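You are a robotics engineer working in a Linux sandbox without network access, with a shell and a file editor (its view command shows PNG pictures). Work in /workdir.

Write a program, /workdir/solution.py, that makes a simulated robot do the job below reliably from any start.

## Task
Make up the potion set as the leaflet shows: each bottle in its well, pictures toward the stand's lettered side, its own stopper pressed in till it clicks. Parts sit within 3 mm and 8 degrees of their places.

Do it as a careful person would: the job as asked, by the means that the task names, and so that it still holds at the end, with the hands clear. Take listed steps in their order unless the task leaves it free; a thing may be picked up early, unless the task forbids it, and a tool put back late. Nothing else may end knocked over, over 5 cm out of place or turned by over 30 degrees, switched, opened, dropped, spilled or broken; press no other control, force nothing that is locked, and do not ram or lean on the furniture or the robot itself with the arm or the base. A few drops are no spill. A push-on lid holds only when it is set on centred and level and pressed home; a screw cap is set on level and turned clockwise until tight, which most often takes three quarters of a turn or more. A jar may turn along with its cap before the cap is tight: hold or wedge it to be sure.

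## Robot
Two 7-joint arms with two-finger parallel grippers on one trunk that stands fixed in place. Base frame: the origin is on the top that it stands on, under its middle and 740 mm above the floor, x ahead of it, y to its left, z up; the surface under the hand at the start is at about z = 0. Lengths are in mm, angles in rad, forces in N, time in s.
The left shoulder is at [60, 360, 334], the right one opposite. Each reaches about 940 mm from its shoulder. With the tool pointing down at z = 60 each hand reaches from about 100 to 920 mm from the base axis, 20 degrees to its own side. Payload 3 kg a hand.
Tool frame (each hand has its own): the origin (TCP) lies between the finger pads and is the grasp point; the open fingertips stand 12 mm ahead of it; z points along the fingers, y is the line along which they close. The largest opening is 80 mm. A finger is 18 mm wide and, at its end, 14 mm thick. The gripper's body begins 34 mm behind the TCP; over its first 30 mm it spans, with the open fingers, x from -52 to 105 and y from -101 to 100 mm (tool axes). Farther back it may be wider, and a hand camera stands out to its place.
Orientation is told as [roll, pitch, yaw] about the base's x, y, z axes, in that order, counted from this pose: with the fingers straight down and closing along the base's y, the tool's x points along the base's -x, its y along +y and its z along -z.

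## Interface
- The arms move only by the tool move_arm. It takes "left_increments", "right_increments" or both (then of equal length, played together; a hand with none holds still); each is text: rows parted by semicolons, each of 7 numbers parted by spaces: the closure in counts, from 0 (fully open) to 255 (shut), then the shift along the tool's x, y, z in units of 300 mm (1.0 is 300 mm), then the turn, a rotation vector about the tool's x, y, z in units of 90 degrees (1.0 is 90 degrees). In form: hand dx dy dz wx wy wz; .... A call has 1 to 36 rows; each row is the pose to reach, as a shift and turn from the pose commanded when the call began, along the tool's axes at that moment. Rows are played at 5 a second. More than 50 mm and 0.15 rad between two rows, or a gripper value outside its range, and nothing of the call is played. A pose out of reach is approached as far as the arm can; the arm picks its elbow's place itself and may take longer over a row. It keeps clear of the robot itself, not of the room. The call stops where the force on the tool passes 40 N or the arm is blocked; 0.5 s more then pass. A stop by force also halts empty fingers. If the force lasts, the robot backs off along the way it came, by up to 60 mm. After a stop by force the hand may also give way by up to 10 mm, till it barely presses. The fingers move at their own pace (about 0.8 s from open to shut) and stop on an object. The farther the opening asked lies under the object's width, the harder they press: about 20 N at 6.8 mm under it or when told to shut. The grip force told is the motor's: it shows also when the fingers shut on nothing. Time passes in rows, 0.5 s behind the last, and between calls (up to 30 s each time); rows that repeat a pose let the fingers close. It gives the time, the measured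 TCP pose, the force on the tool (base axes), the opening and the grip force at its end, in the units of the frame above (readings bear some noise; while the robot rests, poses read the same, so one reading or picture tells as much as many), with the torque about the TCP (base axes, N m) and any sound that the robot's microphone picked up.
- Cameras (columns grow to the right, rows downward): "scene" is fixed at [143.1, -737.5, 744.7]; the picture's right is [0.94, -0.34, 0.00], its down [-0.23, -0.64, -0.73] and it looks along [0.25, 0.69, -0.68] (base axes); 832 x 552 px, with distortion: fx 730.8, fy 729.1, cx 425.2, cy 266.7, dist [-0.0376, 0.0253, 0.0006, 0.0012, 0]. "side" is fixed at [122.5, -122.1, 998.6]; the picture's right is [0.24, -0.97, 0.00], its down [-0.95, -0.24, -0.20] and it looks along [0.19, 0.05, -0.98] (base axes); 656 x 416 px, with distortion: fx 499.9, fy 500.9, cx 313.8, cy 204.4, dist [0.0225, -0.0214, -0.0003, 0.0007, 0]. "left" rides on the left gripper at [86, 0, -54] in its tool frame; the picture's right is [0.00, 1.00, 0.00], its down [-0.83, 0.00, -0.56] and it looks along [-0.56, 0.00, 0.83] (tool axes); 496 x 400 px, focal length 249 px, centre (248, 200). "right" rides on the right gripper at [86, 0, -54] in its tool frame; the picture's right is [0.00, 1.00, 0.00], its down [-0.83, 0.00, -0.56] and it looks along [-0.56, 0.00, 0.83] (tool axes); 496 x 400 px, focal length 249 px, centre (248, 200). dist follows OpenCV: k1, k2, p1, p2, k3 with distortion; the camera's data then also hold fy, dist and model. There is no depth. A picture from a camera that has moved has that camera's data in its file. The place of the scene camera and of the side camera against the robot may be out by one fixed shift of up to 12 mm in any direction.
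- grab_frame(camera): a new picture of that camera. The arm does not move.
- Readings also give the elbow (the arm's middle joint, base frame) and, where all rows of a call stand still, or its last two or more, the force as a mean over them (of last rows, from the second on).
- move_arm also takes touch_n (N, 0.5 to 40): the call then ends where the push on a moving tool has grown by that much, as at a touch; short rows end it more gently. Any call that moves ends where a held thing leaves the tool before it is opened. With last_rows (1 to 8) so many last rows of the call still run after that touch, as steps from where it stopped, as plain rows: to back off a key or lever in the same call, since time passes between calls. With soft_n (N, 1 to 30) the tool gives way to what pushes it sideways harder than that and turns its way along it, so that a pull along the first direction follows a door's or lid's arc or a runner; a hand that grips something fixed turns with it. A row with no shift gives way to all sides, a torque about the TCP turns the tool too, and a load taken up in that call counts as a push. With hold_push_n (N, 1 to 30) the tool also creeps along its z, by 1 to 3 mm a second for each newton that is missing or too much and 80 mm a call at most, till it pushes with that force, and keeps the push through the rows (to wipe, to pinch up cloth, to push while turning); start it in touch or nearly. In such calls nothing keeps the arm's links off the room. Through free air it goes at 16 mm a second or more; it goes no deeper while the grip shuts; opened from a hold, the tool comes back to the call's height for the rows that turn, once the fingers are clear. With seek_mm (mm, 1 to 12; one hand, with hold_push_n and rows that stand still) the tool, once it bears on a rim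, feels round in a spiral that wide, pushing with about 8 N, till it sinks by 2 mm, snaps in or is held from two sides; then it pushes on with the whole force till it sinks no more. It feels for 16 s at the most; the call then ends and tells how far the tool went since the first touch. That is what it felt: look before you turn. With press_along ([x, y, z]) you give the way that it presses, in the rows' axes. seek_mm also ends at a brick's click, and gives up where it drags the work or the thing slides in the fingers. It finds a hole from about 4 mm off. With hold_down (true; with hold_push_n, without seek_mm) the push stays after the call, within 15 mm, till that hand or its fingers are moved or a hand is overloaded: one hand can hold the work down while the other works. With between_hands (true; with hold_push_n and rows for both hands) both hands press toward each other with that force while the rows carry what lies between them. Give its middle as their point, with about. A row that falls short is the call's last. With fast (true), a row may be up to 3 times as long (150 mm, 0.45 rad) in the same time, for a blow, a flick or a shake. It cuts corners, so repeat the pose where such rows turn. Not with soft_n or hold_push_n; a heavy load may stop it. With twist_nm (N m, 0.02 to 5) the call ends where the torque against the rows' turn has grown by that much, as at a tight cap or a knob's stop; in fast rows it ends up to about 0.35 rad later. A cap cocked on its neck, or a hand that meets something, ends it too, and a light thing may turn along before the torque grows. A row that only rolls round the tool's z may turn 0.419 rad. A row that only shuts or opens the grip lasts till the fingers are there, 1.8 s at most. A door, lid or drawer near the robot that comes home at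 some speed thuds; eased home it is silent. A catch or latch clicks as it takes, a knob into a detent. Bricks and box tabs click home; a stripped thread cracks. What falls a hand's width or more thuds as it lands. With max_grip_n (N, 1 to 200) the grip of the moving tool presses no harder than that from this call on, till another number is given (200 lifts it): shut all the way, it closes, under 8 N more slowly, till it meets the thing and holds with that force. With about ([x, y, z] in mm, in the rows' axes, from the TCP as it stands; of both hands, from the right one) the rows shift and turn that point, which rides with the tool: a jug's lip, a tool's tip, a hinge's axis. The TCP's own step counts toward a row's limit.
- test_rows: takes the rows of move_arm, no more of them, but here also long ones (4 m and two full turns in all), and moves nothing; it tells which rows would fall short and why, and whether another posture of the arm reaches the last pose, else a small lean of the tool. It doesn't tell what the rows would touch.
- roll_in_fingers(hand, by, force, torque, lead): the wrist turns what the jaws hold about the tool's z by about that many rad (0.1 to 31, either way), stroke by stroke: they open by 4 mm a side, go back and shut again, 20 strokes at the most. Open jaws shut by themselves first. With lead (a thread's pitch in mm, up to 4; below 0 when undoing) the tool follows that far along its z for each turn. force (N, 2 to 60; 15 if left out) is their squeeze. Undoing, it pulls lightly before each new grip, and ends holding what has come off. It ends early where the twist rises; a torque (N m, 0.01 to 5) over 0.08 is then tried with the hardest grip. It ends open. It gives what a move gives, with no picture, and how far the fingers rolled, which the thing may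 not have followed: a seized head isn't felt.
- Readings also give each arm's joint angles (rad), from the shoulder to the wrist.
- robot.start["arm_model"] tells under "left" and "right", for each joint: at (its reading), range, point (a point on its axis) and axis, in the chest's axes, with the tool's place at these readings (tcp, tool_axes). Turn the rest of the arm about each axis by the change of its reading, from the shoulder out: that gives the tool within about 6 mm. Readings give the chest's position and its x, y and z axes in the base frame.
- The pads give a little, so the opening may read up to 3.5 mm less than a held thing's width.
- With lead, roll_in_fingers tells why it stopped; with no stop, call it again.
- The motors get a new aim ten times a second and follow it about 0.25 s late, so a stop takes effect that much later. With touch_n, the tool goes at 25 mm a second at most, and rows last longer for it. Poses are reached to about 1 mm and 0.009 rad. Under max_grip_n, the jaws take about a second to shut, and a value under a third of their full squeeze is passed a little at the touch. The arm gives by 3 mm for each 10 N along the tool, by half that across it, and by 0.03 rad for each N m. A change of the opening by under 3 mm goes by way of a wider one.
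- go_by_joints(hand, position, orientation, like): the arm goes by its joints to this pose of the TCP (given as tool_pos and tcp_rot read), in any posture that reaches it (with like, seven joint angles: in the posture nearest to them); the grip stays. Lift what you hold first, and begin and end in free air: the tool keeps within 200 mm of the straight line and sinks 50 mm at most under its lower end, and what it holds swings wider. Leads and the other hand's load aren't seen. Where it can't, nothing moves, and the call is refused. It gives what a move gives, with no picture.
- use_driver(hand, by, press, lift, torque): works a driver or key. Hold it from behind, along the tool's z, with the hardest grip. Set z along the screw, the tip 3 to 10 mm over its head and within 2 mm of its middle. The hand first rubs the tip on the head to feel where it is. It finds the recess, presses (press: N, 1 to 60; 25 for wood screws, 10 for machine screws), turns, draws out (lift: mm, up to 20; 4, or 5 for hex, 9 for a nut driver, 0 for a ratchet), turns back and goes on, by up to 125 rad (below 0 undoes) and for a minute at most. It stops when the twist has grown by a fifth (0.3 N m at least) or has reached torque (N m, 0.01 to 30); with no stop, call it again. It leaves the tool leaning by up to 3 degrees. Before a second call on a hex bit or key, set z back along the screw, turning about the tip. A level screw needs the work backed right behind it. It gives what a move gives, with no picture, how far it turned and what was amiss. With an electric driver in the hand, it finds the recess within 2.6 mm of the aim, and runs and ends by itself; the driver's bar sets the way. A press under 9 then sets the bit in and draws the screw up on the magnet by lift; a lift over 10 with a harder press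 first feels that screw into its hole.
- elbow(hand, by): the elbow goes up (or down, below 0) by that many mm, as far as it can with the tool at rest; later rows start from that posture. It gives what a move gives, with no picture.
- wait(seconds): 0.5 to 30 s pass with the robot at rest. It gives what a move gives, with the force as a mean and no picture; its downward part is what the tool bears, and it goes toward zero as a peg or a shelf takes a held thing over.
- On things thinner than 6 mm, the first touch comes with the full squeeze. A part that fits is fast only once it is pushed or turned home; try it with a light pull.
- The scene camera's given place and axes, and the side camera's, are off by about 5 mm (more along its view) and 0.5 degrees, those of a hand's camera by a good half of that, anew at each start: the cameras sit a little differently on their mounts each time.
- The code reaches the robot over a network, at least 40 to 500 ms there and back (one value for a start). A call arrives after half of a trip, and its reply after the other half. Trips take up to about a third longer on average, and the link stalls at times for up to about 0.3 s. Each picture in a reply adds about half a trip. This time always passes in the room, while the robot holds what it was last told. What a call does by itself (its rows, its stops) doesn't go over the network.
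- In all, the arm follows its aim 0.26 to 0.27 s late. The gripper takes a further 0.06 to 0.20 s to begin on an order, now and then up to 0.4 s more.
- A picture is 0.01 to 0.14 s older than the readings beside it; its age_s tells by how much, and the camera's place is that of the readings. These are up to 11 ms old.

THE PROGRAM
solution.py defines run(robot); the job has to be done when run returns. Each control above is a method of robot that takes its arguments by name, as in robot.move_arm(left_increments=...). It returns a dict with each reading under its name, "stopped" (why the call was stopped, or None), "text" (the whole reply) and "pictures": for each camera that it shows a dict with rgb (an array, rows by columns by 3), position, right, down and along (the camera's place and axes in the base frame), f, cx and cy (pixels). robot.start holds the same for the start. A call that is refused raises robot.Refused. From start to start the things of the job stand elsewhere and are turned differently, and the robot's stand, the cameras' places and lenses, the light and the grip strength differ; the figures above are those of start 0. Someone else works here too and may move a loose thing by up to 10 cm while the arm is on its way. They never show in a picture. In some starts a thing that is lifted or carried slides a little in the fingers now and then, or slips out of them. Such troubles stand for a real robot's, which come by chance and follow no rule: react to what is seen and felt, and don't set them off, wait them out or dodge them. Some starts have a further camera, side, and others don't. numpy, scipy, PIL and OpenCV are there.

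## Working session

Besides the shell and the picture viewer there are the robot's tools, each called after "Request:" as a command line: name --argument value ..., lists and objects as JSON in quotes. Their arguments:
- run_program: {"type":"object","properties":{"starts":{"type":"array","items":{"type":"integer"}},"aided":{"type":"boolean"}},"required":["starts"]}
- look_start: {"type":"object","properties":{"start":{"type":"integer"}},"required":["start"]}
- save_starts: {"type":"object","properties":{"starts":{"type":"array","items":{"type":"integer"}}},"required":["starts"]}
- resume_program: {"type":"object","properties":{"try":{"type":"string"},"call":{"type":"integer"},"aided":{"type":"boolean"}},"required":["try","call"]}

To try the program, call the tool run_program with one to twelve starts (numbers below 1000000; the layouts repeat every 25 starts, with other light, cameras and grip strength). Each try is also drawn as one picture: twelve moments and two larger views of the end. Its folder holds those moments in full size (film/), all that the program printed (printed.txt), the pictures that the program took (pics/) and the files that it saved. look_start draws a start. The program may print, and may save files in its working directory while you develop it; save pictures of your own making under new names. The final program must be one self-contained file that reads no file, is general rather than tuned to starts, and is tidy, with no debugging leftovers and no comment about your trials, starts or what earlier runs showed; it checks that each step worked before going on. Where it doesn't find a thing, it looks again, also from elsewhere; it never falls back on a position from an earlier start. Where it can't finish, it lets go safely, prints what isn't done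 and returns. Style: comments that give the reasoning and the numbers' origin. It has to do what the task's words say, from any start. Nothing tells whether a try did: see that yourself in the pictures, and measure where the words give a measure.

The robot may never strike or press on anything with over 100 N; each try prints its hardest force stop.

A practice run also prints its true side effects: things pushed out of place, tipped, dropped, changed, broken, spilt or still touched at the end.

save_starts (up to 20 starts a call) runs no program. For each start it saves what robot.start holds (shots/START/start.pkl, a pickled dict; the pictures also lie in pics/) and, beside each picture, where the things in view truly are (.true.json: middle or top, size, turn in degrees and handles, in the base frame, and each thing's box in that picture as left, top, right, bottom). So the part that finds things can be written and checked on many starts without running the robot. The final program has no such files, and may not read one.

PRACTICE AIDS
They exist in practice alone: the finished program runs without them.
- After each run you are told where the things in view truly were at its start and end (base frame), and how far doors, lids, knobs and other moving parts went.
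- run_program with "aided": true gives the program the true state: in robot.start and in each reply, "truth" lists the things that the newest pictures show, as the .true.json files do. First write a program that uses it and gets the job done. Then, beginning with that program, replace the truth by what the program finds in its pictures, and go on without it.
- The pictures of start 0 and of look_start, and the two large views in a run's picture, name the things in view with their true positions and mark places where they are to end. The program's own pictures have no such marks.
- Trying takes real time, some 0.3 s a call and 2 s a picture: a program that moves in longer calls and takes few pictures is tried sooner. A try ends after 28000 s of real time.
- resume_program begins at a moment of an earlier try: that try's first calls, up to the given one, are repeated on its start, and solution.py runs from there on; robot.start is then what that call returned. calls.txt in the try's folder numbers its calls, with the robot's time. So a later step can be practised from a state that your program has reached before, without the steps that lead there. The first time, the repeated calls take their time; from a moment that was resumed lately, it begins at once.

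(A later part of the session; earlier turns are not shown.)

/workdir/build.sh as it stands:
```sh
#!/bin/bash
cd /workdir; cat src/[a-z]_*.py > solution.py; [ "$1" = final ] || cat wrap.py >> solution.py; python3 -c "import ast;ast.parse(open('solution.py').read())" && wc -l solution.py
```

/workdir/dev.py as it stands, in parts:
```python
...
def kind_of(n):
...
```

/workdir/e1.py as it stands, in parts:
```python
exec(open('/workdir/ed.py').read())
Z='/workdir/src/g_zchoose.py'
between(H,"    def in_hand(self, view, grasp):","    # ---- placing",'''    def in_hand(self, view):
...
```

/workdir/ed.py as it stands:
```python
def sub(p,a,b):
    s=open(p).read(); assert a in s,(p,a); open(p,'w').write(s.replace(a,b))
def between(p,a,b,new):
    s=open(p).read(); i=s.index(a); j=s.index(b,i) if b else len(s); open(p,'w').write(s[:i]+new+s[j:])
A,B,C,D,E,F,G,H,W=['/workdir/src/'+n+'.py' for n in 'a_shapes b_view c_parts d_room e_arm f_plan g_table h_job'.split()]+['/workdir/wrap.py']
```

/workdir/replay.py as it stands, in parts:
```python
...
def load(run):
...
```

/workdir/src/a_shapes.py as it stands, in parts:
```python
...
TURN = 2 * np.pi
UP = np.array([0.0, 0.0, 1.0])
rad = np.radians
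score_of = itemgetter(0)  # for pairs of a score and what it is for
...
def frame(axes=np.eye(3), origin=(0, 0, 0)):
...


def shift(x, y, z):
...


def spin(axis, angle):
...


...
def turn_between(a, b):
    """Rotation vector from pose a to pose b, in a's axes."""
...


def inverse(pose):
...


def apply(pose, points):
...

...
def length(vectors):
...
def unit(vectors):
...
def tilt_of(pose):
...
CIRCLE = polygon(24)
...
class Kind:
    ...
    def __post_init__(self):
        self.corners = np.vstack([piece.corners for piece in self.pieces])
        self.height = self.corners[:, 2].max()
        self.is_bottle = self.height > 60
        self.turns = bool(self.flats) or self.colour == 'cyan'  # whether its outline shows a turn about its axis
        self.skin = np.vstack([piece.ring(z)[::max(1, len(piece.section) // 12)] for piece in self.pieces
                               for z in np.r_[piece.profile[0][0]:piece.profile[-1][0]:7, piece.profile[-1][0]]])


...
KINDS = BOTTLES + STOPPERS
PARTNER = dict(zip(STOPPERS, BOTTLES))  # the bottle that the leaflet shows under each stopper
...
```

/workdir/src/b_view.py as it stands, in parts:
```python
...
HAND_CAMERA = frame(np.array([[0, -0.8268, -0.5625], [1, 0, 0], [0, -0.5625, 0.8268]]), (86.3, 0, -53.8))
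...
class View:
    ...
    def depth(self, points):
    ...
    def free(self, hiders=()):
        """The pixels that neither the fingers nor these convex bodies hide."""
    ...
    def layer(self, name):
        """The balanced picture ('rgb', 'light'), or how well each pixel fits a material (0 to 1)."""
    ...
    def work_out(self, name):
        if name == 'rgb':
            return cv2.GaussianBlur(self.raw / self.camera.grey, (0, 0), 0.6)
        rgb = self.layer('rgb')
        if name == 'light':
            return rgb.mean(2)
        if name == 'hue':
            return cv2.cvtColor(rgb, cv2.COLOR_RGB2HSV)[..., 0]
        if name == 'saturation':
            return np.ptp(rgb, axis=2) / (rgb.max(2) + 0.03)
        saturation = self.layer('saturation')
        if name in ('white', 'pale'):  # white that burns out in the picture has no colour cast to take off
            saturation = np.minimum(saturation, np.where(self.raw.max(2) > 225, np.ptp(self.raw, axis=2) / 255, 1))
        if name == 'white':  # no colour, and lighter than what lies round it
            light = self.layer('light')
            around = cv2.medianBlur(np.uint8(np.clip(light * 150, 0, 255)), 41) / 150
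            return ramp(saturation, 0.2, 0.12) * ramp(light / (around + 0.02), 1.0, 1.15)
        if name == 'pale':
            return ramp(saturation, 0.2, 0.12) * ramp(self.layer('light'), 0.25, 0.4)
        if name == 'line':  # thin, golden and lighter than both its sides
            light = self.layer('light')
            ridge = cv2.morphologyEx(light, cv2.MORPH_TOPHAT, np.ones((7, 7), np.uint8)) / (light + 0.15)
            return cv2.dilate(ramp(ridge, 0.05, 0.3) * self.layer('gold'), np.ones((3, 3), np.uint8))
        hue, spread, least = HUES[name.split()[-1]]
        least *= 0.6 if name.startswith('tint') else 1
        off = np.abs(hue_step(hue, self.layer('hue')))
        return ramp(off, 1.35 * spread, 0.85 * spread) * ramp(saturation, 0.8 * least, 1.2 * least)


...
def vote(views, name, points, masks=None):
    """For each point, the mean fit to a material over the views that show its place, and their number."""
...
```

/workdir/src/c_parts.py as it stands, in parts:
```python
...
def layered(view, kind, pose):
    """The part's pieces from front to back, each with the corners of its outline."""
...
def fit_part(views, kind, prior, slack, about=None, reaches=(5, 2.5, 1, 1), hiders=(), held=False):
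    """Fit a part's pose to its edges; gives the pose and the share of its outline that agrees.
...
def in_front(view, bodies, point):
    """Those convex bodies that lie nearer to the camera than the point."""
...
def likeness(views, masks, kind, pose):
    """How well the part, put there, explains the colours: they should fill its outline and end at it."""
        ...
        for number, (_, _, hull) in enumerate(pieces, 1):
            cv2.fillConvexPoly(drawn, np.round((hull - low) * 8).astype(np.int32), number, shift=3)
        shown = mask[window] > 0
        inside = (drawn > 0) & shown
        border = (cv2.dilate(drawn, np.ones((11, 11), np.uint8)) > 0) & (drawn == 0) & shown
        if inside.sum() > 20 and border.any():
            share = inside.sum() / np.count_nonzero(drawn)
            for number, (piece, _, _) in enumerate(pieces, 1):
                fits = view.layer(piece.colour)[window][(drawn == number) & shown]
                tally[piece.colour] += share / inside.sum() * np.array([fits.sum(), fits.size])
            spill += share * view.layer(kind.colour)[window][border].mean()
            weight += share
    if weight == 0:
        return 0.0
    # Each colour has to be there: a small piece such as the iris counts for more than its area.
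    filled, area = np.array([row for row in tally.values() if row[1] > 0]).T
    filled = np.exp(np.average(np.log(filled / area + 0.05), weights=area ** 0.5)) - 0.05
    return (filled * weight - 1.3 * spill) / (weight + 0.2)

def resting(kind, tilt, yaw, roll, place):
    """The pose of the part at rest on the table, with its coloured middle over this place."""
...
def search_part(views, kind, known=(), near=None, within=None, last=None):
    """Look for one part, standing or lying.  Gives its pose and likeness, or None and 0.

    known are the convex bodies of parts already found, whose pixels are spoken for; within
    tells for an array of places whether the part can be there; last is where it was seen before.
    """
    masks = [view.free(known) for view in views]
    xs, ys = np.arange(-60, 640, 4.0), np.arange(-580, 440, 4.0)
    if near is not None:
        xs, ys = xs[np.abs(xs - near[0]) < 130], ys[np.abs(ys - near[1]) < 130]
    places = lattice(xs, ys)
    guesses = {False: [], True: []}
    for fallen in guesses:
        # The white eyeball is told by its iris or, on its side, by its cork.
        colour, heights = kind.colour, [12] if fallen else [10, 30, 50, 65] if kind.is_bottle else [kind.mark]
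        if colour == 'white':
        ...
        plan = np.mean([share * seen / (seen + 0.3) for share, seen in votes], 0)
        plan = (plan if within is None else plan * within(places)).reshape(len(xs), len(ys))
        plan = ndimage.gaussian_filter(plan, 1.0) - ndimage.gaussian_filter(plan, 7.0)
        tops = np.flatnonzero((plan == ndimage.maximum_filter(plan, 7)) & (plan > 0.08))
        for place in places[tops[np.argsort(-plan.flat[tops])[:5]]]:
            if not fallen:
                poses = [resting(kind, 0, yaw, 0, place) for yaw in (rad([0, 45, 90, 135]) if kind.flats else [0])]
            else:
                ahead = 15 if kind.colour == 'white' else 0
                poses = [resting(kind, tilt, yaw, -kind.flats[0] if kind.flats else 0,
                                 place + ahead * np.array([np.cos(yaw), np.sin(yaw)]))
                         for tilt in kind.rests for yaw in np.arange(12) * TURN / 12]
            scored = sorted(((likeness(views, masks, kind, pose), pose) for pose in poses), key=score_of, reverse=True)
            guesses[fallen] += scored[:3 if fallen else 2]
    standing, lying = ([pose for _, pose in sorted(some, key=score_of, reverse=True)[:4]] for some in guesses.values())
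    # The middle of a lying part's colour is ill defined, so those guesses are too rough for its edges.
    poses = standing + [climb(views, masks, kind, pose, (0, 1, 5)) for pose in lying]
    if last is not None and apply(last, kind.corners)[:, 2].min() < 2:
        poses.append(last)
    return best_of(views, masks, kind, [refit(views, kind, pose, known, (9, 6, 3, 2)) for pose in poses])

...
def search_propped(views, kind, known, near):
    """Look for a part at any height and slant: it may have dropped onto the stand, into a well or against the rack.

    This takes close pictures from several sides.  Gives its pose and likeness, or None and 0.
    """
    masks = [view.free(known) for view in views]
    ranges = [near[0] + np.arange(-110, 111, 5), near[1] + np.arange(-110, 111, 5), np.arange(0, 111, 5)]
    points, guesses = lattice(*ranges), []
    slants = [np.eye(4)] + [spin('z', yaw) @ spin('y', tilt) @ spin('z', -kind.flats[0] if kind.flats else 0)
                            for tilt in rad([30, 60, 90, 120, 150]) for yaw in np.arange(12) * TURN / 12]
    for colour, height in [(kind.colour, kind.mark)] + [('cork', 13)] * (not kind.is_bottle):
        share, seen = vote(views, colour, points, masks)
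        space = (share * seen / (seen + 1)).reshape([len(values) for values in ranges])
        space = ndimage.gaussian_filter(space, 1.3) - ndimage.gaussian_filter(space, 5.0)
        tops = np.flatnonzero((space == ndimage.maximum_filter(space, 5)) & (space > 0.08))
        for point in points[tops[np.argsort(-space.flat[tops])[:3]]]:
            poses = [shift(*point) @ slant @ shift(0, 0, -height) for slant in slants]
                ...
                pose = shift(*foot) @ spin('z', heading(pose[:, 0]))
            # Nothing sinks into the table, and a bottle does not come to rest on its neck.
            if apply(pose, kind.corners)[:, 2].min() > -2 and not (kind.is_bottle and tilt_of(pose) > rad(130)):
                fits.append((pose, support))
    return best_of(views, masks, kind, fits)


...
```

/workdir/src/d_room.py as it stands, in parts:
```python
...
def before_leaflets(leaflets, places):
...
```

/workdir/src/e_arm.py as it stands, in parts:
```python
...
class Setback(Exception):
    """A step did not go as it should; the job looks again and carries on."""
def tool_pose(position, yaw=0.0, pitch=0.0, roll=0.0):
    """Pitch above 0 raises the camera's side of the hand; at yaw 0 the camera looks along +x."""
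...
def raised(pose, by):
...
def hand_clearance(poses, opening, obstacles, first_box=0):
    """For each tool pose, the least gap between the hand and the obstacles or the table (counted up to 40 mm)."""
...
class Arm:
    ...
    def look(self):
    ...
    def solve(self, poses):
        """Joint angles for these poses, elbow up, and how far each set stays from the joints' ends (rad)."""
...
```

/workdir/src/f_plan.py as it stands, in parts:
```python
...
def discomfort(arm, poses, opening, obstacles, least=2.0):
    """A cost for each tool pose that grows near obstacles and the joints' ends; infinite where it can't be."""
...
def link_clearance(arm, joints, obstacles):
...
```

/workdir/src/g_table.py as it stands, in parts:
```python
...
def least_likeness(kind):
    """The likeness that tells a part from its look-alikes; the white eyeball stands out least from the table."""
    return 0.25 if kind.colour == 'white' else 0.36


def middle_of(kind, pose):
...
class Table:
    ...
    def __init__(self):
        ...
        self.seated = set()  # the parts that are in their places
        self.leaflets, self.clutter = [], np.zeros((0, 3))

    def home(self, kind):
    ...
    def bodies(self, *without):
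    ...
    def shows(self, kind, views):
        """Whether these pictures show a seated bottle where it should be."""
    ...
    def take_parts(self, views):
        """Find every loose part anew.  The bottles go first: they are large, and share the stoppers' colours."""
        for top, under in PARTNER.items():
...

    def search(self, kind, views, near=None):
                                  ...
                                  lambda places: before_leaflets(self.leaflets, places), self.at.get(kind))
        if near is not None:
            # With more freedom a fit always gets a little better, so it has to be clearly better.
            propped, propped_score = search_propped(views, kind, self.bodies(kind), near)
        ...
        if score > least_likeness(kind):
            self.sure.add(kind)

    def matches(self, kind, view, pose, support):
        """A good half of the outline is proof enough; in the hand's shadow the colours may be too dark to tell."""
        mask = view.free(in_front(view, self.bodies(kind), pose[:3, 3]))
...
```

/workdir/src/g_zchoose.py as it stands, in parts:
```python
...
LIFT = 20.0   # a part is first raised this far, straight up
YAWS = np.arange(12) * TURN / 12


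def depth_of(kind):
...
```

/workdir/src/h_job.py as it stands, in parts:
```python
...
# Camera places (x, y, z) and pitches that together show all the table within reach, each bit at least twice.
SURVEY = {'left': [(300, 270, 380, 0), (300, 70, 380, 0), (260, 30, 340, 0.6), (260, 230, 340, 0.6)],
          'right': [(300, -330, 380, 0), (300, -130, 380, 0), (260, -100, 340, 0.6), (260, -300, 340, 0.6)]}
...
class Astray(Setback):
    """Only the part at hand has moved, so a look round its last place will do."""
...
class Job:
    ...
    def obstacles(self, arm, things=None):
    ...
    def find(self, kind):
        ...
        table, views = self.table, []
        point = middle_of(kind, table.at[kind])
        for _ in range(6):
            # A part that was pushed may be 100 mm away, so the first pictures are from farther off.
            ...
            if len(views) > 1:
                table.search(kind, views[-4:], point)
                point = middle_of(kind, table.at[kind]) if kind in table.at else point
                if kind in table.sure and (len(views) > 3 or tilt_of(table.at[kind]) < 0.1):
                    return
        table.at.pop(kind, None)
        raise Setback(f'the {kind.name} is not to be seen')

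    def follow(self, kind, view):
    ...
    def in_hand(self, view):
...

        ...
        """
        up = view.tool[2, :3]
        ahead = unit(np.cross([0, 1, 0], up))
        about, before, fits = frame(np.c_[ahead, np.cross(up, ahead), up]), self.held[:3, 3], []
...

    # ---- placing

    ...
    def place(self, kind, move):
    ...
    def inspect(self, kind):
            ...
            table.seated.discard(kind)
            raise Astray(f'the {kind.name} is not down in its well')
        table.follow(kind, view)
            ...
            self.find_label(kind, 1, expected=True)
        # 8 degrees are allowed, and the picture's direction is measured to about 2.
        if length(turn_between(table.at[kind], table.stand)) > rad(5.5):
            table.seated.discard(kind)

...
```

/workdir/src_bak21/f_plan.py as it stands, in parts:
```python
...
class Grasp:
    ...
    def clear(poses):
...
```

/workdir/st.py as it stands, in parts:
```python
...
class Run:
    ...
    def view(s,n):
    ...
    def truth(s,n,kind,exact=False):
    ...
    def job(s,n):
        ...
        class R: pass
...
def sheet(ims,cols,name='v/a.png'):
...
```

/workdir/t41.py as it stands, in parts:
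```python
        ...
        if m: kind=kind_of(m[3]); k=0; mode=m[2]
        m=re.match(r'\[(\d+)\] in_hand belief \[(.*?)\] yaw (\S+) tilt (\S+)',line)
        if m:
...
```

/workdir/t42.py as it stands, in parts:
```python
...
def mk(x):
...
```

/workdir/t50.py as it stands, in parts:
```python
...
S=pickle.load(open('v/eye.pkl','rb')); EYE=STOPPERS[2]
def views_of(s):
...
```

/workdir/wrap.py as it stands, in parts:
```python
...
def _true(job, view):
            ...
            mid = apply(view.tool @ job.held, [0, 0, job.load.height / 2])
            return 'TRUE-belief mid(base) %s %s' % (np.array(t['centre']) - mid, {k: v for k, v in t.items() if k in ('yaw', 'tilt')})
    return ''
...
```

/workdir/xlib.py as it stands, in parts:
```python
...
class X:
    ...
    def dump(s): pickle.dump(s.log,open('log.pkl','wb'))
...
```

```bash
cd /workdir && python3 - <<'E'
from ed import *
sub(A,'''        self.skin = np.vstack([piece.ring''','''        self.signs = ('green', 'cork') if self.colour == 'white' else (self.colour,)  # what tells it from the table
        self.skin = np.vstack([piece.ring''')
sub(B,'''        if name == 'line':''','''        if name == 'whitish':  # on a bright mat, white is no lighter than what lies round it
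            return 0.6 * self.layer('pale') + 0.4 * self.layer('white')
        if name == 'line':''')
sub(C,'''                fits = view.layer(piece.colour)[window][(drawn == number) & shown]''','''                fits = view.layer(piece.colour.replace('white', 'whitish'))[window][(drawn == number) & shown]''')
sub(C,'''            spill += share * view.layer(kind.colour)[window][border].mean()''','''            spill += share * sum(view.layer(colour)[window][border].mean() for colour in kind.signs)''')
sub(C,"np.arange(-580, 440, 4.0)","np.arange(-500, 440, 4.0)")
sub(C,'''                ahead = 15 if kind.colour == 'white' else 0
                poses = [resting(kind, tilt, yaw, -kind.flats[0] if kind.flats else 0,
                                 place + ahead * np.array([np.cos(yaw), np.sin(yaw)]))
                         for tilt in kind.rests for yaw in np.arange(12) * TURN / 12]
''','''                poses = [resting(kind, tilt, yaw, -kind.flats[0] if kind.flats else 0,
                                 place + ahead * np.array([np.cos(yaw), np.sin(yaw)]))
                         for tilt, yaw, ahead in product(kind.rests, YAWS, (14, 22) if kind.colour == 'white' else [0])]
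''')
sub(C,"for tilt in rad([30, 60, 90, 120, 150]) for yaw in np.arange(12) * TURN / 12]","for tilt in rad([30, 60, 90, 120, 150]) for yaw in YAWS]")
sub('src/g_zchoose.py','''YAWS = np.arange(12) * TURN / 12
''','')
sub(A,'''UP = np.array([0.0, 0.0, 1.0])
''','''YAWS = np.arange(12) * TURN / 12
UP = np.array([0.0, 0.0, 1.0])
''')
sub(C,'''    for colour, height in [(kind.colour, kind.mark)] + [('cork', 13)] * (not kind.is_bottle):''',
'''    head = ('green', 38) if kind.colour == 'white' else (kind.colour, kind.mark)
    for colour, height in [head] + [('cork', 13)] * (not kind.is_bottle):''')
sub(C,'''            # Nothing sinks into the table, and a bottle does not come to rest on its neck.
            if apply(pose, kind.corners)[:, 2].min() > -2 and not (kind.is_bottle and tilt_of(pose) > rad(130)):
                fits.append((pose, support))
''','''            # Nothing sinks into the table, a bottle does not come to rest on its neck, and one picture has no depth.
            possible = apply(pose, kind.corners)[:, 2].min() > -2 and not (kind.is_bottle and tilt_of(pose) > rad(130))
            if possible and vote(views, kind.colour, apply(pose, [[0, 0, kind.mark]]), masks)[1][0] > 1:
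                fits.append((pose, support))
''')
sub(G,'''        self.leaflets, self.clutter = [], np.zeros((0, 3))
''','''        self.mistaken = {kind: [] for kind in KINDS}  # where close pictures have not shown a part
        self.leaflets, self.clutter = [], np.zeros((0, 3))
''')
between(G,'''        """Find every loose part anew.''','''        if near is not None:
            # With more freedom''','''        """Find every loose part anew, the most telling first: bottles before stoppers, and the white one last."""
        for top, under in PARTNER.items():
            if under in self.seated and top not in self.seated and not self.shows(under, views):
                self.seated.remove(under)
        before, self.at = self.at, {kind: self.at[kind] for kind in self.seated}
        for kind in sorted(KINDS, key=least_likeness, reverse=True):
            if kind not in self.seated:
                self.search(kind, views, before.get(kind))
                if kind in self.at and tilt_of(self.at[kind]) > 0.1:
                    self.sure.discard(kind)  # how a fallen part lies shows only from close by

    def search(self, kind, views, last, near=None):
        """Take the best match for a part, if there is any; a poor one still tells where to look."""
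        def within(places):
            untried = [length(places - place[:2]) > 30 for place in self.mistaken[kind][-3:] if near is None]
            return np.all([before_leaflets(self.leaflets, places)] + untried, 0)

        pose, score = search_part(views, kind, self.bodies(kind), near, within, last)
''')
sub(G,'''            self.sure.add(kind)

    def matches''','''            self.sure.add(kind)
            self.mistaken[kind].clear()

    def matches''')
sub(G,"return 0.25 if kind.colour == 'white' else 0.36","return 0.26 if kind.colour == 'white' else 0.36")
sub(H,'''        point = middle_of(kind, table.at[kind])
        for _ in range(6):''','''        near = point = middle_of(kind, table.at[kind])
        for _ in range(6):''')
sub(H,'''                table.search(kind, views[-4:], point)
                point = middle_of(kind, table.at[kind]) if kind in table.at else point''','''                table.search(kind, views[-4:], table.at.get(kind), near)
                point = middle_of(kind, table.at[kind]) if kind in table.at else near''')
sub(H,'''        table.at.pop(kind, None)
        raise Setback(f'the {kind.name} is not to be seen')''','''        table.at.pop(kind, None)
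        table.mistaken[kind].append(near)
        raise Setback(f'the {kind.name} is not to be seen')''')
between(H,"SURVEY = {","TOUCH =",'''SURVEY = {'left': [(300, 270, 380, 0), (300, 70, 380, 0), (260, 30, 340, 0.6), (170, 120, 330, 0.7),
                   (260, 230, 340, 0.6)],
          'right': [(300, -330, 380, 0), (300, -130, 380, 0), (260, -100, 340, 0.6), (170, -140, 330, 0.7),
                    (260, -300, 340, 0.6)]}
''')
E
cat > t58.py <<'E'
exec(open('/workdir/st.py').read())
r=Run('024_start112'); job=r.job(80)
for a in job.arms:
    for *eye,pitch in SURVEY[a.side]:
        P=(tool_pose(eye,0,pitch)@shift(*-HAND_CAMERA[:3,3]))[None]
        j,sp=a.solve(P); print(a.side,eye,P[0,:3,3],discomfort(a,P,80,job.obstacles(a)),sp,j[0],link_clearance(a,j,job.obstacles(a)),hand_clearance(P,80,job.obstacles(a)))
E
python3 t58.py
cat > t59.py <<'E'
exec(open('t53.py').read().split("V_=")[0])
def work(i):
    s=S[i]; V=views_of(s); c=np.array(s['truth']['centre']); r=[]
    ball=c+np.vstack([np.c_[CIRCLE*24,np.full(24,z)] for z in (-c[2],24)])
    for known in (s['known'],list(s['known'])+[ball]):
        P,sc=search_part(V,EYE,known,s['near'],lambda p: before_leaflets(s['leaflets'],p))
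        if s['near'] is not None:
            P2,sc2=search_propped(V,EYE,known,s['near'])
            if sc2>1.15*sc: P,sc=P2,sc2
        r.append((sc,None if P is None else middle_of(EYE,P)))
    return i,r
if __name__=='__main__':
    with Pool(2) as p: R=dict(p.map(work,[6,7,10,18,21,31,32,33,35,39,53,54,57,66,67,68,70,76,77,78,79,80,81,82,84,85],1))
    for i,r in R.items():
        s=S[i]; c=np.array(s['truth']['centre'])
        print(i,s['run'],s['n'],s['mode'][0],s['truth'].get('tilt',0),'%.2f e%3.0f f%.2f'%(r[0][0],min(999,length(r[0][1]-c)) if r[0][1] is not None else -1,r[1][0]))
E
export OMP_NUM_THREADS=1 OPENBLAS_NUM_THREADS=1; time python3 t59.py | sed 's/_start/_/'
```

```text
left [300, 270, 380] [386.3 270.  326.2] [0.11] [0.33] [ 0.18 -0.66  0.08  2.7   0.06  1.1   0.22] [115.91] [40.]
left [300, 70, 380] [386.3  70.  326.2] [0.] [0.6] [ 0.62 -0.33  0.1   2.44  0.04  1.03  0.7 ] [220.89] [40.]
left [260, 30, 340] [300.85  30.   246.87] [0.] [0.69] [ 0.8  -0.05 -0.04  2.34  0.41  1.32  0.56] [269.4] [40.]
left [170, 120, 330] [201.35 120.   233.26] [0.25] [0.3] [ 0.88 -0.37 -0.14  2.73  0.42  1.33  0.54] [208.87] [40.]
left [260, 230, 340] [300.85 230.   246.87] [0.01] [0.38] [ 0.36 -0.36 -0.    2.66  0.2   1.42  0.27] [171.48] [40.]
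right [300, -330, 380] [ 386.3 -330.   326.2] [0.23] [0.31] [ 0.03 -0.71  0.06  2.73  0.04  1.12  0.05] [102.98] [40.]
right [300, -130, 380] [ 386.3 -130.   326.2] [0.] [0.49] [ 0.54 -0.45  0.07  2.54  0.03  1.05  0.59] [137.57] [40.]
right [260, -100, 340] [ 300.85 -100.    246.87] [0.] [0.55] [ 0.69 -0.17 -0.04  2.48  0.35  1.35  0.48] [179.23] [40.]
right [170, -140, 330] [ 201.35 -140.    233.26] [0.47] [0.27] [ 0.84 -0.41 -0.14  2.77  0.39  1.35  0.52] [111.62] [40.]
right [260, -300, 340] [ 300.85 -300.    246.87] [0.13] [0.33] [ 0.14 -0.42  0.03  2.71  0.1   1.45  0.12] [159.31] [40.]
6 017_16 263 f 89 0.36 e  1 f0.15
7 017_16 267 f 89 0.45 e  1 f0.13
10 017_16 323 f 89 0.33 e  1 f0.14
18 017_16 492 f 89 0.31 e  1 f0.17
21 017_16 544 f 89 0.42 e  1 f0.13
31 020_16 82 f 89 0.17 e  1 f0.14
32 020_16 86 f 89 0.25 e  1 f0.07
33 020_16 90 f 89 0.30 e  1 f0.09
35 020_16 122 f 89 0.46 e  0 f0.09
39 020_18 487 f 0 0.60 e  0 f0.00
53 023_8 242 f 0 0.60 e  1 f0.08
54 024_111 74 s 0 0.42 e  1 f0.13
57 024_112 286 f 0 0.61 e  1 f0.30
66 024_117 485 f 89 0.23 e387 f0.23
67 024_117 579 s 89 0.14 e227 f0.14
68 024_117 707 s 89 0.14 e 22 f0.15
70 024_117 784 s 89 0.28 e 16 f0.14
76 024_117 1135 s 89 0.26 e 11 f0.14
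77 024_117 1155 f 89 0.44 e  2 f0.00
78 024_117 1167 f 89 0.53 e  1 f0.12
79 024_117 1171 f 89 0.58 e  1 f0.15
80 024_117 1238 f 85 0.57 e  1 f0.20
81 024_117 1242 f 85 0.56 e  0 f0.21
82 024_117 1288 s 85 0.49 e  1 f0.14
84 024_117 1371 f 85 0.50 e  1 f0.18
85 024_117 1395 f 85 0.47 e  1 f0.14
real	1m21.322s
user	2m36.155s
sys	0m0.986s
```

```bash
cd /workdir && grep -h 'in_hand belief' runs/024*/trace.txt | python3 -c "
import sys,re,numpy as np
M=[];E=[]
for l in sys.stdin:
    m=re.search(r'mid\(base\) \[(.*?)\].*moved (\S+)',l)
    if m: E.append(np.array(m[1].split(),float)); M.append(float(m[2]))
E=np.array(E);M=np.array(M); print(len(M),(M>0).sum()); print(np.percentile(np.hypot(E[:,0],E[:,1]),[50,90,99,100]),np.percentile(abs(E[:,2]),[50,90,99,100]))
"; for r in runs/024*; do grep -E 'in_hand belief|approach' $r/trace.txt | awk -v r=${r:14} '/approach/{a=$3" "$4" "$5" h"$13" lean"$15} /in_hand/{ if ($NF>0) print r,a,$0}' | sed -E 's/in_hand belief//; s/TRUE-belief mid\(base\)/ERR/; s/\{.yaw.: \S+ .tilt.: /t/' | cut -c1-170; done
```

```text
232 20
[ 0.77491236  1.49650786  9.259147   26.78472886] [ 0.36    1.591  30.9734 41.91  ]
111 round bottle left h41 lean0 [181]  [-0.24 -0.77 52.86] yaw -150.1 tilt 179.2 ERR [-0.32  0.42 -0.36] t1} moved 8.6
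111 oval bottle right h68 lean10 [316]  [-12.76  -1.29  70.34] yaw 148.4 tilt 169.5 ERR [0.09 0.55 0.21] t0} moved 1.4
111 oval bottle left h25 lean83 [387]  [-25.71  -0.33   2.87] yaw 90.4 tilt 90.0 ERR [ 0.22  0.41 -0.58] t90} moved 3.4
111 oval bottle left h41 lean70 [428]  [-36.58   0.22  20.41] yaw 89.6 tilt 113.4 ERR [-0.13 -0.22 -0.86] t1} moved 3.4
111 oval bottle left h41 lean0 [457]  [ 1.34  4.14 79.13] yaw 0.8 tilt 176.7 ERR [0.08 1.96 0.92] t4} moved 35.3
111 oval bottle left h68 lean70 [596]  [-61.77   0.16  30.52] yaw 89.9 tilt 113.3 ERR [-0.49  1.65  1.7 ] t90} moved 3.8
112 six-sided bottle left h41 lean0 [91]  [ 0.28 -0.14 50.43] yaw 59.8 tilt 179.4 ERR [ 0.23 -0.67 -0.11] t1} moved 5.4
112 square bottle right h41 lean-20 [205]  [20.   0.3 58.9] yaw 0.2 tilt 159.4 ERR [-0.18  0.53  1.27] t5} moved 17.2
113 oval bottle left h41 lean0 [232]  [-2.35  0.02 49.31] yaw 0.2 tilt 179.3 ERR [-1.07  1.03  1.51] t0} moved 3.8
114 six-sided bottle left h41 lean0 [93]  [-1.3  -0.31 49.81] yaw -60.2 tilt 178.1 ERR [ 0.69 -1.14  1.86] t1} moved 4.6
114 oval bottle left h41 lean30 [169]  [-34.23  -0.34  55.62] yaw 179.7 tilt 146.9 ERR [ 0.97  0.84 20.72] t0} moved 21.2
114 oval bottle left h41 lean30 [171]  [-31.81  -0.63  56.88] yaw 179.4 tilt 149.2 ERR [ 0.11 -1.65 20.33] t4} moved 2.7
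114 oval bottle left h41 lean30 [173]  [-43.57  -1.58  74.23] yaw 179.2 tilt 148.4 ERR [ 1.17 -0.19 41.5 ] t1} moved 21.0
114 oval bottle right h41 lean0 [249]  [ 0.91  0.1  46.06] yaw 0.3 tilt 179.1 ERR [-0.34 -0.18 -1.51] t1} moved 1.6
115 square bottle left h68 lean10 [187]  [-8.78 -0.52 70.1 ] yaw -45.1 tilt 172.8 ERR [ 0.65  0.92 -0.59] t0} moved 3.6
115 square bottle right h41 lean-30 [244]  [18.7  -0.32 36.89] yaw -0.8 tilt 149.7 ERR [-0.19  0.12  0.41] t0} moved 3.3
115 square bottle right h41 lean-30 [252]  [16.71 -0.21 33.39] yaw -1.0 tilt 149.5 ERR [-1.18 -0.3  -3.35] t0} moved 4.0
117 round bottle left h41 lean20 [125]  [-15.39  -0.23  44.27] yaw -148.7 tilt 160.1 ERR [-0.62 -0.17  0.24] t0} moved 2.9
117 round bottle left h41 lean20 [127]  [-13.16  -0.36  45.29] yaw -149.2 tilt 162.7 ERR [-0.05  0.14  0.77] t0} moved 2.5
117 round bottle left h41 lean-30 [177]  [20.92 -0.55 41.07] yaw 1.3 tilt 148.8 ERR [4.45 0.25 2.51] t0} moved 3.0
```

```bash
cd /workdir && cat > t60.py <<'E'
exec(open('/workdir/st.py').read())
import re,sys
# rebuild the in-hand test set with all looks at a held part
D=[]
for d in sorted(glob.glob('runs/017*')+glob.glob('runs/02*')):
    if not os.path.exists(d+'/states.pkl') or '019' in d: continue
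    r=Run(d[5:])
    if not r.states: continue
    kind=None;k=0
    for line in open(d+'/trace.txt'):
        m=re.match(r'\[(\d+)\] >> (take|insert|set_down) (\S+ \S+)',line)
        if m: kind=kind_of(m[3]); k=0; mode=m[2]
        m=re.match(r'\[(\d+)\] in_hand belief \[(.*?)\] yaw (\S+) tilt (\S+)',line)
        if m:
            n=int(m[1]); k+=1
            if k>3: continue
            t=r.truth(n,kind,exact=True)
            if not t or t.get('tilt',9)>4: continue
            v=r.view(n); P=shift(*t['centre'])@spin('z',rad(t['yaw']))@shift(0,0,-kind.height/2)
            job=r.job(n); tb=job.table; tb.at.pop(kind,None)
            D.append(dict(run=d[5:],n=n,kind=kind.name,true=inverse(v.tool)@P,tilt=t['tilt'],hiders=tb.bodies(),k=k,mode=mode,
               cam=(v.camera.mount,v.camera.grey),pic=r.log[n-1][2]['pictures'],w=([l[2][r.log[n-1][1]['camera']+'_gripper_width'] for l in r.log[:n] if l[0]=='move_arm'])[-1],belief=np.array(m[2].split(),float)))
pickle.dump(D,open('v/inhand.pkl','wb')); print(len(D))
E
python3 t60.py; cat > t61.py <<'E'
src=open('t42.py').read().split("if __name__")[0]; exec(src)
ims=[]
def draw(im,v,kind,P,col,k=2):
    for piece,c,px in layered(v,kind,P): cv2.polylines(im,[np.int32(np.round((px+.5)*k*8))],True,col,1,cv2.LINE_AA,3)
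for x in D:
    if (x['run'][4:],x['n']) in [('start114',169),('start114',173),('start115',187),('start117',177)] and x['run'][:3]=='024':
        v=mk(x); kind=K[x['kind']]; T=x['true']; up=v.tool[2,:3]; ahead=unit(np.cross([0,1,0],up)); about=frame(np.c_[ahead,np.cross(up,ahead),up])
        im=cv2.resize(v.raw[:,:,::-1],None,fx=2,fy=2,interpolation=cv2.INTER_CUBIC); draw(im,v,kind,v.tool@T,(0,255,0))
        out=[]
        for drop in (0,7,14,21,28):
            P,s=fit_part([v],kind,shift(*-drop*up)@T,(0.6,.3,4,.02,.035,.04),about,(6,3,1.5,1),x['hiders'],held=True)
            L=likeness([v],[v.free(in_front(v,x['hiders'],(v.tool@P)[:3,3]))],kind,v.tool@P)
            out.append('%s s%.2f L%.2f'%((v.tool@P-v.tool@T)[:3,3].round(1),s,L))
            if drop==21: draw(im,v,kind,v.tool@P,(255,0,0))
        print(x['n'],*out,sep='\n  '); ims.append(im[250:750,296:696])
sheet(ims,4)
E
python3 t61.py
```

```text
584
169
  [0.1 0.5 0.8] s0.37 L0.76
  [0.3 0.3 0.6] s0.39 L0.76
  [-0.  -1.6 -8.9] s0.33 L0.36
  [ -1.3  -3.6 -21.5] s0.38 L0.36
  [ -2.   -4.3 -27.3] s0.30 L0.36
173
  [ 0.6  0.9 -0.2] s0.59 L0.74
  [ 0.5  0.9 -0.4] s0.58 L0.73
  [-0.6 -0.5 -9.7] s0.31 L0.37
  [ -1.4  -2.2 -21.2] s0.38 L0.37
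  [ -2.2  -0.8 -28.5] s0.22 L0.36
187
  [-1.5 -2.7  1.1] s0.68 L0.68
  [-1.5 -2.7  1.2] s0.67 L0.68
  [ 0.6  1.  -9.2] s0.73 L0.49
  [  2.1   3.4 -16.2] s0.61 L0.36
  [  3.2   5.4 -21.8] s0.45 L0.28
177
  [0.4 0.4 0.2] s0.52 L0.74
  [-0.2  0.6 -0.1] s0.54 L0.74
  [ -0.4   0.7 -13.7] s0.31 L0.35
  [ -0.5   0.6 -21.2] s0.23 L0.22
  [ -1.4   0.8 -27. ] s0.19 L0.17
```

View /workdir/v/a.png

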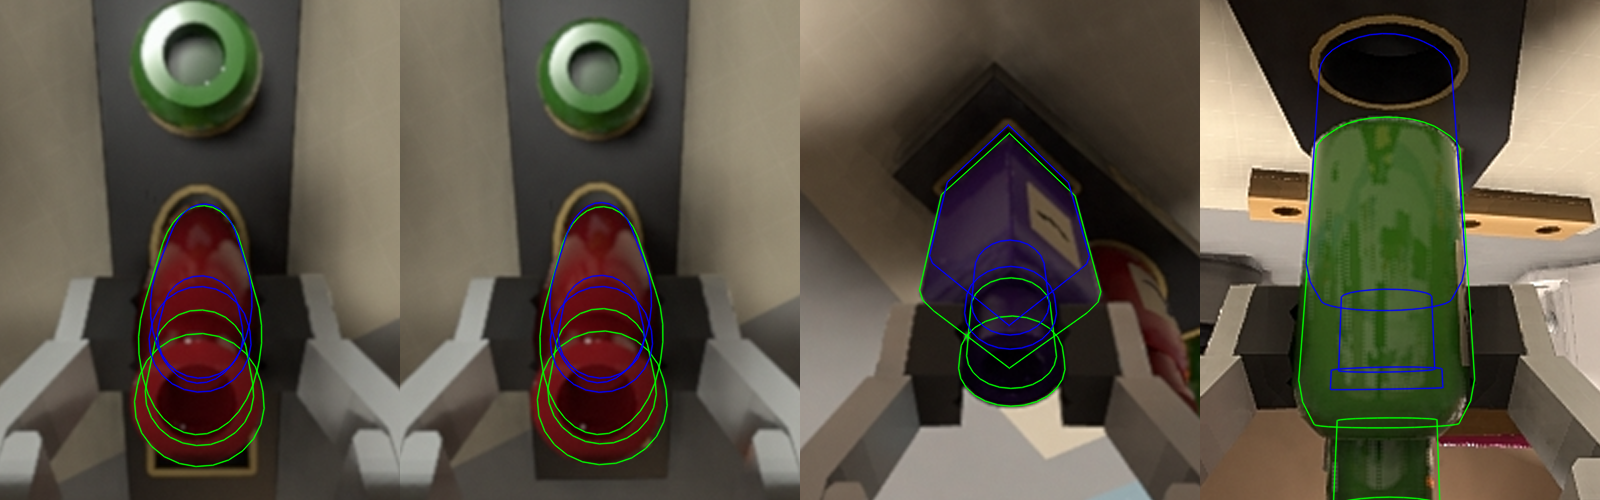

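```bash
cd /workdir && cat > t62.py <<'E'
src=open('t42.py').read().split("if __name__")[0]; exec(src)
from multiprocessing import Pool
def fits_of(view,kind,held,hiders,slack):
    up=view.tool[2,:3]; ahead=unit(np.cross([0,1,0],up)); about=frame(np.c_[ahead,np.cross(up,ahead),up]); F=[]
    mask=view.free(in_front(view,hiders,(view.tool@held)[:3,3]))
    for drop in (0,7,14,21,28):
        P,s=fit_part([view],kind,shift(*-drop*up)@held,slack,about,(6,3,1.5,1),hiders,held=True)
        F.append((drop,P,s,likeness([view],[mask],kind,view.tool@P)))
    return F,likeness([view],[mask],kind,view.tool@held)
def work(i):
    x=D[i]; rng=np.random.default_rng(i); out=[]
    v=mk(x); kind=K[x['kind']]; T=x['true'].copy(); T[1,3]=0
    for d,sw in ((0,0),(4,0),(11,0),(25,0),(3,4*(-1)**i)):
        if d>15 and not kind.is_bottle: continue
        start=shift(rng.normal()*.5,0,0)@spin('y',rad(sw))@inverse(v.tool)@raised(v.tool@T,d)
        out.append((i,kind.is_bottle,d,abs(sw),v.tool,T,start,*fits_of(v,kind,start,x['hiders'],(0.6,.3,4,.02,.035,.04))))
    return out
if __name__=='__main__':
    I=[i for i,x in enumerate(D) if x['tilt']<=1 and (x['run'],x['n'])!=('020_start18',545) and (x['k']==1 or x['run'][:3]=='024' and x['k']==2)]
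    print(len(I))
    with Pool(2) as p: R=sum(p.map(work,I,4),[])
    pickle.dump(R,open('v/inhand_fits.pkl','wb'))
E
cat > t63.py <<'E'
src=open('t42.py').read().split("if __name__")[0]; exec(src)
R=pickle.load(open('v/inhand_fits.pkl','rb'))
def pick(F,L0,held,wl,pen,gain=-9):
    sc,P,s,L=max(((s+wl*L-pen*(d>0),P,s,L) for d,P,s,L in F),key=score_of)
    across=np.cross(P[:3,3]-held[:3,3],unit(held[:3,3]-HAND_CAMERA[:3,3]))
    return P if s>0.35 and L>L0+gain and length(across)>1.3 else held
M={'now':(0,.08),'L':(1,.08),'L2':(2,.08),'Lg':(1,.08,0.0)}
T_={}
for i,b,d,sw,tool,T,start,F,L0 in R:
    for m,a in M.items():
        P=pick(F,L0,start,*a); e=(tool@P-tool@T)[:3,3]
        T_.setdefault((b,d,sw,m),[]).append((np.hypot(*e[:2]),abs(e[2])))
for k in sorted(T_):
    a=np.array(T_[k]); print(k,len(a),'lat',np.percentile(a[:,0],[50,90,98,100]),'z',np.percentile(a[:,1],[50,90,98,100]))
E
export OMP_NUM_THREADS=1 OPENBLAS_NUM_THREADS=1; time python3 t62.py && python3 t63.py
```

```text
271
(np.False_, 0, 0, 'L') 113 lat [0.3  0.78 1.12 1.48] z [0.05 0.27 0.64 1.68]
(np.False_, 0, 0, 'L2') 113 lat [0.3  0.78 1.12 1.48] z [0.05 0.27 0.64 1.68]
(np.False_, 0, 0, 'Lg') 113 lat [0.3  0.78 1.12 1.41] z [0.05 0.27 0.61 1.16]
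(np.False_, 0, 0, 'now') 113 lat [0.3  0.79 1.32 3.16] z [0.05 0.31 1.04 8.91]
(np.False_, 3, 4, 'L') 113 lat [0.98 2.22 2.6  2.84] z [0.54 2.9  3.19 3.38]
(np.False_, 3, 4, 'L2') 113 lat [0.98 2.22 2.6  2.84] z [0.54 2.9  3.19 3.38]
(np.False_, 3, 4, 'Lg') 113 lat [0.98 2.3  2.63 2.84] z [0.55 2.9  3.19 3.38]
(np.False_, 3, 4, 'now') 113 lat [0.98 2.22 2.6  2.84] z [0.54 2.9  3.19 3.38]
(np.False_, 4, 0, 'L') 113 lat [0.41 0.95 1.16 1.32] z [0.39 1.06 1.82 4.34]
(np.False_, 4, 0, 'L2') 113 lat [0.42 0.95 1.16 1.32] z [0.39 1.06 1.82 4.34]
(np.False_, 4, 0, 'Lg') 113 lat [0.4  0.95 1.16 1.32] z [0.4  1.07 3.5  4.34]
(np.False_, 4, 0, 'now') 113 lat [0.41 0.95 1.16 1.32] z [0.39 1.06 1.82 4.34]
(np.False_, 11, 0, 'L') 113 lat [0.48 0.96 1.4  1.65] z [ 0.51  1.31  2.22 10.98]
(np.False_, 11, 0, 'L2') 113 lat [0.48 0.96 1.4  1.65] z [ 0.5   1.31  2.22 10.98]
(np.False_, 11, 0, 'Lg') 113 lat [0.48 0.96 1.4  1.65] z [ 0.51  1.31  2.22 10.98]
(np.False_, 11, 0, 'now') 113 lat [0.49 0.96 1.5  3.13] z [0.48 1.31 2.22 8.47]
(np.True_, 0, 0, 'L') 158 lat [0.37 0.96 1.9  4.67] z [0.06 0.9  3.25 4.64]
(np.True_, 0, 0, 'L2') 158 lat [0.37 0.96 1.9  4.67] z [0.06 0.9  3.25 4.64]
(np.True_, 0, 0, 'Lg') 158 lat [0.35 0.83 1.29 4.67] z [0.04 0.4  3.25 4.64]
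(np.True_, 0, 0, 'now') 158 lat [0.38 0.99 2.45 4.67] z [ 0.06  0.96  3.68 21.17]
(np.True_, 3, 4, 'L') 158 lat [1.72 3.32 4.27 4.71] z [1.12 3.15 4.81 6.01]
(np.True_, 3, 4, 'L2') 158 lat [1.72 3.32 4.27 4.71] z [1.12 3.15 4.81 6.01]
(np.True_, 3, 4, 'Lg') 158 lat [1.87 3.46 4.49 4.83] z [1.22 3.15 3.29 5.58]
(np.True_, 3, 4, 'now') 158 lat [1.72 3.32 4.27 4.71] z [1.12 3.15 4.81 6.01]
(np.True_, 4, 0, 'L') 158 lat [0.54 1.39 2.45 4.64] z [0.56 3.55 4.2  4.35]
(np.True_, 4, 0, 'L2') 158 lat [0.54 1.39 2.45 4.64] z [0.56 3.55 4.2  4.35]
(np.True_, 4, 0, 'Lg') 158 lat [0.54 1.39 2.45 4.64] z [0.56 3.55 4.2  4.35]
(np.True_, 4, 0, 'now') 158 lat [0.54 1.42 2.67 4.53] z [ 0.54  3.88  4.21 20.36]
(np.True_, 11, 0, 'L') 158 lat [0.57 1.59 2.25 4.66] z [ 0.58  2.15  4.68 11.53]
(np.True_, 11, 0, 'L2') 158 lat [0.57 1.59 2.25 4.66] z [ 0.6   2.15  4.68 11.53]
(np.True_, 11, 0, 'Lg') 158 lat [0.57 1.59 2.25 4.66] z [ 0.58  2.15  4.68 11.53]
(np.True_, 11, 0, 'now') 158 lat [0.58 1.59 2.38 4.66] z [ 0.62  2.15  4.68 20.95]
(np.True_, 25, 0, 'L') 158 lat [0.6  1.63 2.72 4.68] z [0.51 1.75 3.41 4.53]
(np.True_, 25, 0, 'L2') 158 lat [0.59 1.56 2.72 4.68] z [0.49 1.74 3.38 4.53]
(np.True_, 25, 0, 'Lg') 158 lat [0.6  1.63 2.72 4.68] z [0.51 1.75 3.41 4.53]
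(np.True_, 25, 0, 'now') 158 lat [0.62 1.56 2.49 4.68] z [ 0.55  1.79  3.67 17.68]
real	2m3.718s
user	4m0.199s
sys	0m1.796s
```

```bash
cd /workdir && cat >> t63.py <<'E'
print()
for i,b,d,sw,tool,T,start,F,L0 in R:
    if d==0:
        P=pick(F,L0,start,1,.08); e=(tool@P-tool@T)[:3,3]; x=D[i]
        if np.hypot(*e[:2])>1.4: print(x['run'],x['n'],x['kind'],x['mode'],'tilt',x['tilt'],'lean',round(np.degrees(np.arcsin(tool[2,0]))),T[:3,3].round(),e,'s %.2f L %.2f L0 %.2f'%(F[0][2],F[0][3],L0))
E
python3 t63.py | tail -14
```

```text
(np.True_, 11, 0, 'L2') 158 lat [0.57 1.59 2.25 4.66] z [ 0.6   2.15  4.68 11.53]
(np.True_, 11, 0, 'Lg') 158 lat [0.57 1.59 2.25 4.66] z [ 0.58  2.15  4.68 11.53]
(np.True_, 11, 0, 'now') 158 lat [0.58 1.59 2.38 4.66] z [ 0.62  2.15  4.68 20.95]
(np.True_, 25, 0, 'L') 158 lat [0.6  1.63 2.72 4.68] z [0.51 1.75 3.41 4.53]
(np.True_, 25, 0, 'L2') 158 lat [0.59 1.56 2.72 4.68] z [0.49 1.74 3.38 4.53]
(np.True_, 25, 0, 'Lg') 158 lat [0.6  1.63 2.72 4.68] z [0.51 1.75 3.41 4.53]
(np.True_, 25, 0, 'now') 158 lat [0.62 1.56 2.49 4.68] z [ 0.55  1.79  3.67 17.68]

017_start18 473 square bottle insert tilt 0 lean -20 [23.  0. 67.] [-1.94 -0.38 -0.74] s 0.58 L 0.46 L0 0.47
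024_start111 316 oval bottle take tilt 0 lean 10 [-13.   0.  70.] [ 1.32  0.46 -0.56] s 0.91 L 0.76 L0 0.71
024_start111 428 oval bottle set_down tilt 1 lean 70 [-38.   0.  19.] [1.66 1.91 0.17] s 0.66 L 0.60 L0 0.56
024_start111 461 oval bottle set_down tilt 1 lean -1 [ 2.  0. 78.] [ 3.18  3.43 -0.86] s 0.51 L 0.64 L0 0.31
024_start115 93 six-sided bottle insert tilt 0 lean -10 [12.  0. 70.] [ 2.33  1.34 -1.43] s 0.66 L 0.47 L0 0.53
024_start115 360 crystal stopper insert tilt 0 lean -10 [ 2.  0. 24.] [-1.4   0.48  1.68] s 0.48 L 0.64 L0 0.65
```

```bash
cd /workdir && python3 - <<'E'
from ed import *
between(H,'''        up = view.tool[2, :3]
        ahead = unit(np.cross([0, 1, 0], up))''','''    # ---- placing''','''        kind, hiders, up = self.load, self.table.bodies(), view.tool[2, :3]
        ahead = unit(np.cross([0, 1, 0], up))
        about, before, fits = frame(np.c_[ahead, np.cross(up, ahead), up]), self.held[:3, 3], []
        mask = view.free(in_front(view, hiders, apply(view.tool, before)))
        for drop in (0, 7, 14, 21, 28):
            held, support = fit_part([view], kind, shift(*-drop * up) @ self.held, (0.6, 0.3, 4, 0.02, 0.035, 0.04),
                                     about, (6, 3, 1.5, 1), hiders, held=True)
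            # Seen from above, an outline that is too low still finds edges, but leaves some of the colour outside.
            fits.append((support + likeness([view], [mask], kind, view.tool @ held) - 0.08 * (drop > 0), support, held))
        _, support, held = max(fits, key=score_of)
        if support > 0.35 and length(np.cross(held[:3, 3] - before, unit(before - HAND_CAMERA[:3, 3]))) > 1.3:
            self.held = held
        return length(self.held[:3, 3] - before)

''')
sub(H,'''            raise Astray(f'the {kind.name} is not down in its well')''','''            raise Setback(f'the {kind.name} is not down in its well, or the stand has moved')''')
sub(H,'''        # 8 degrees are allowed, and the picture's direction is measured to about 2.
        if length(turn_between(table.at[kind], table.stand)) > rad(5.5):''','''        # 8 degrees are allowed, and the picture's direction is measured to about 2.
        # Only the round bottle can be a little off: the other wells hold theirs straight.
        if length(turn_between(table.at[kind], table.stand)) > rad(25 if kind.flats else 5.5):''')
E
./build.sh && python3 -c "import solution"
```

```text
2206 solution.py
```

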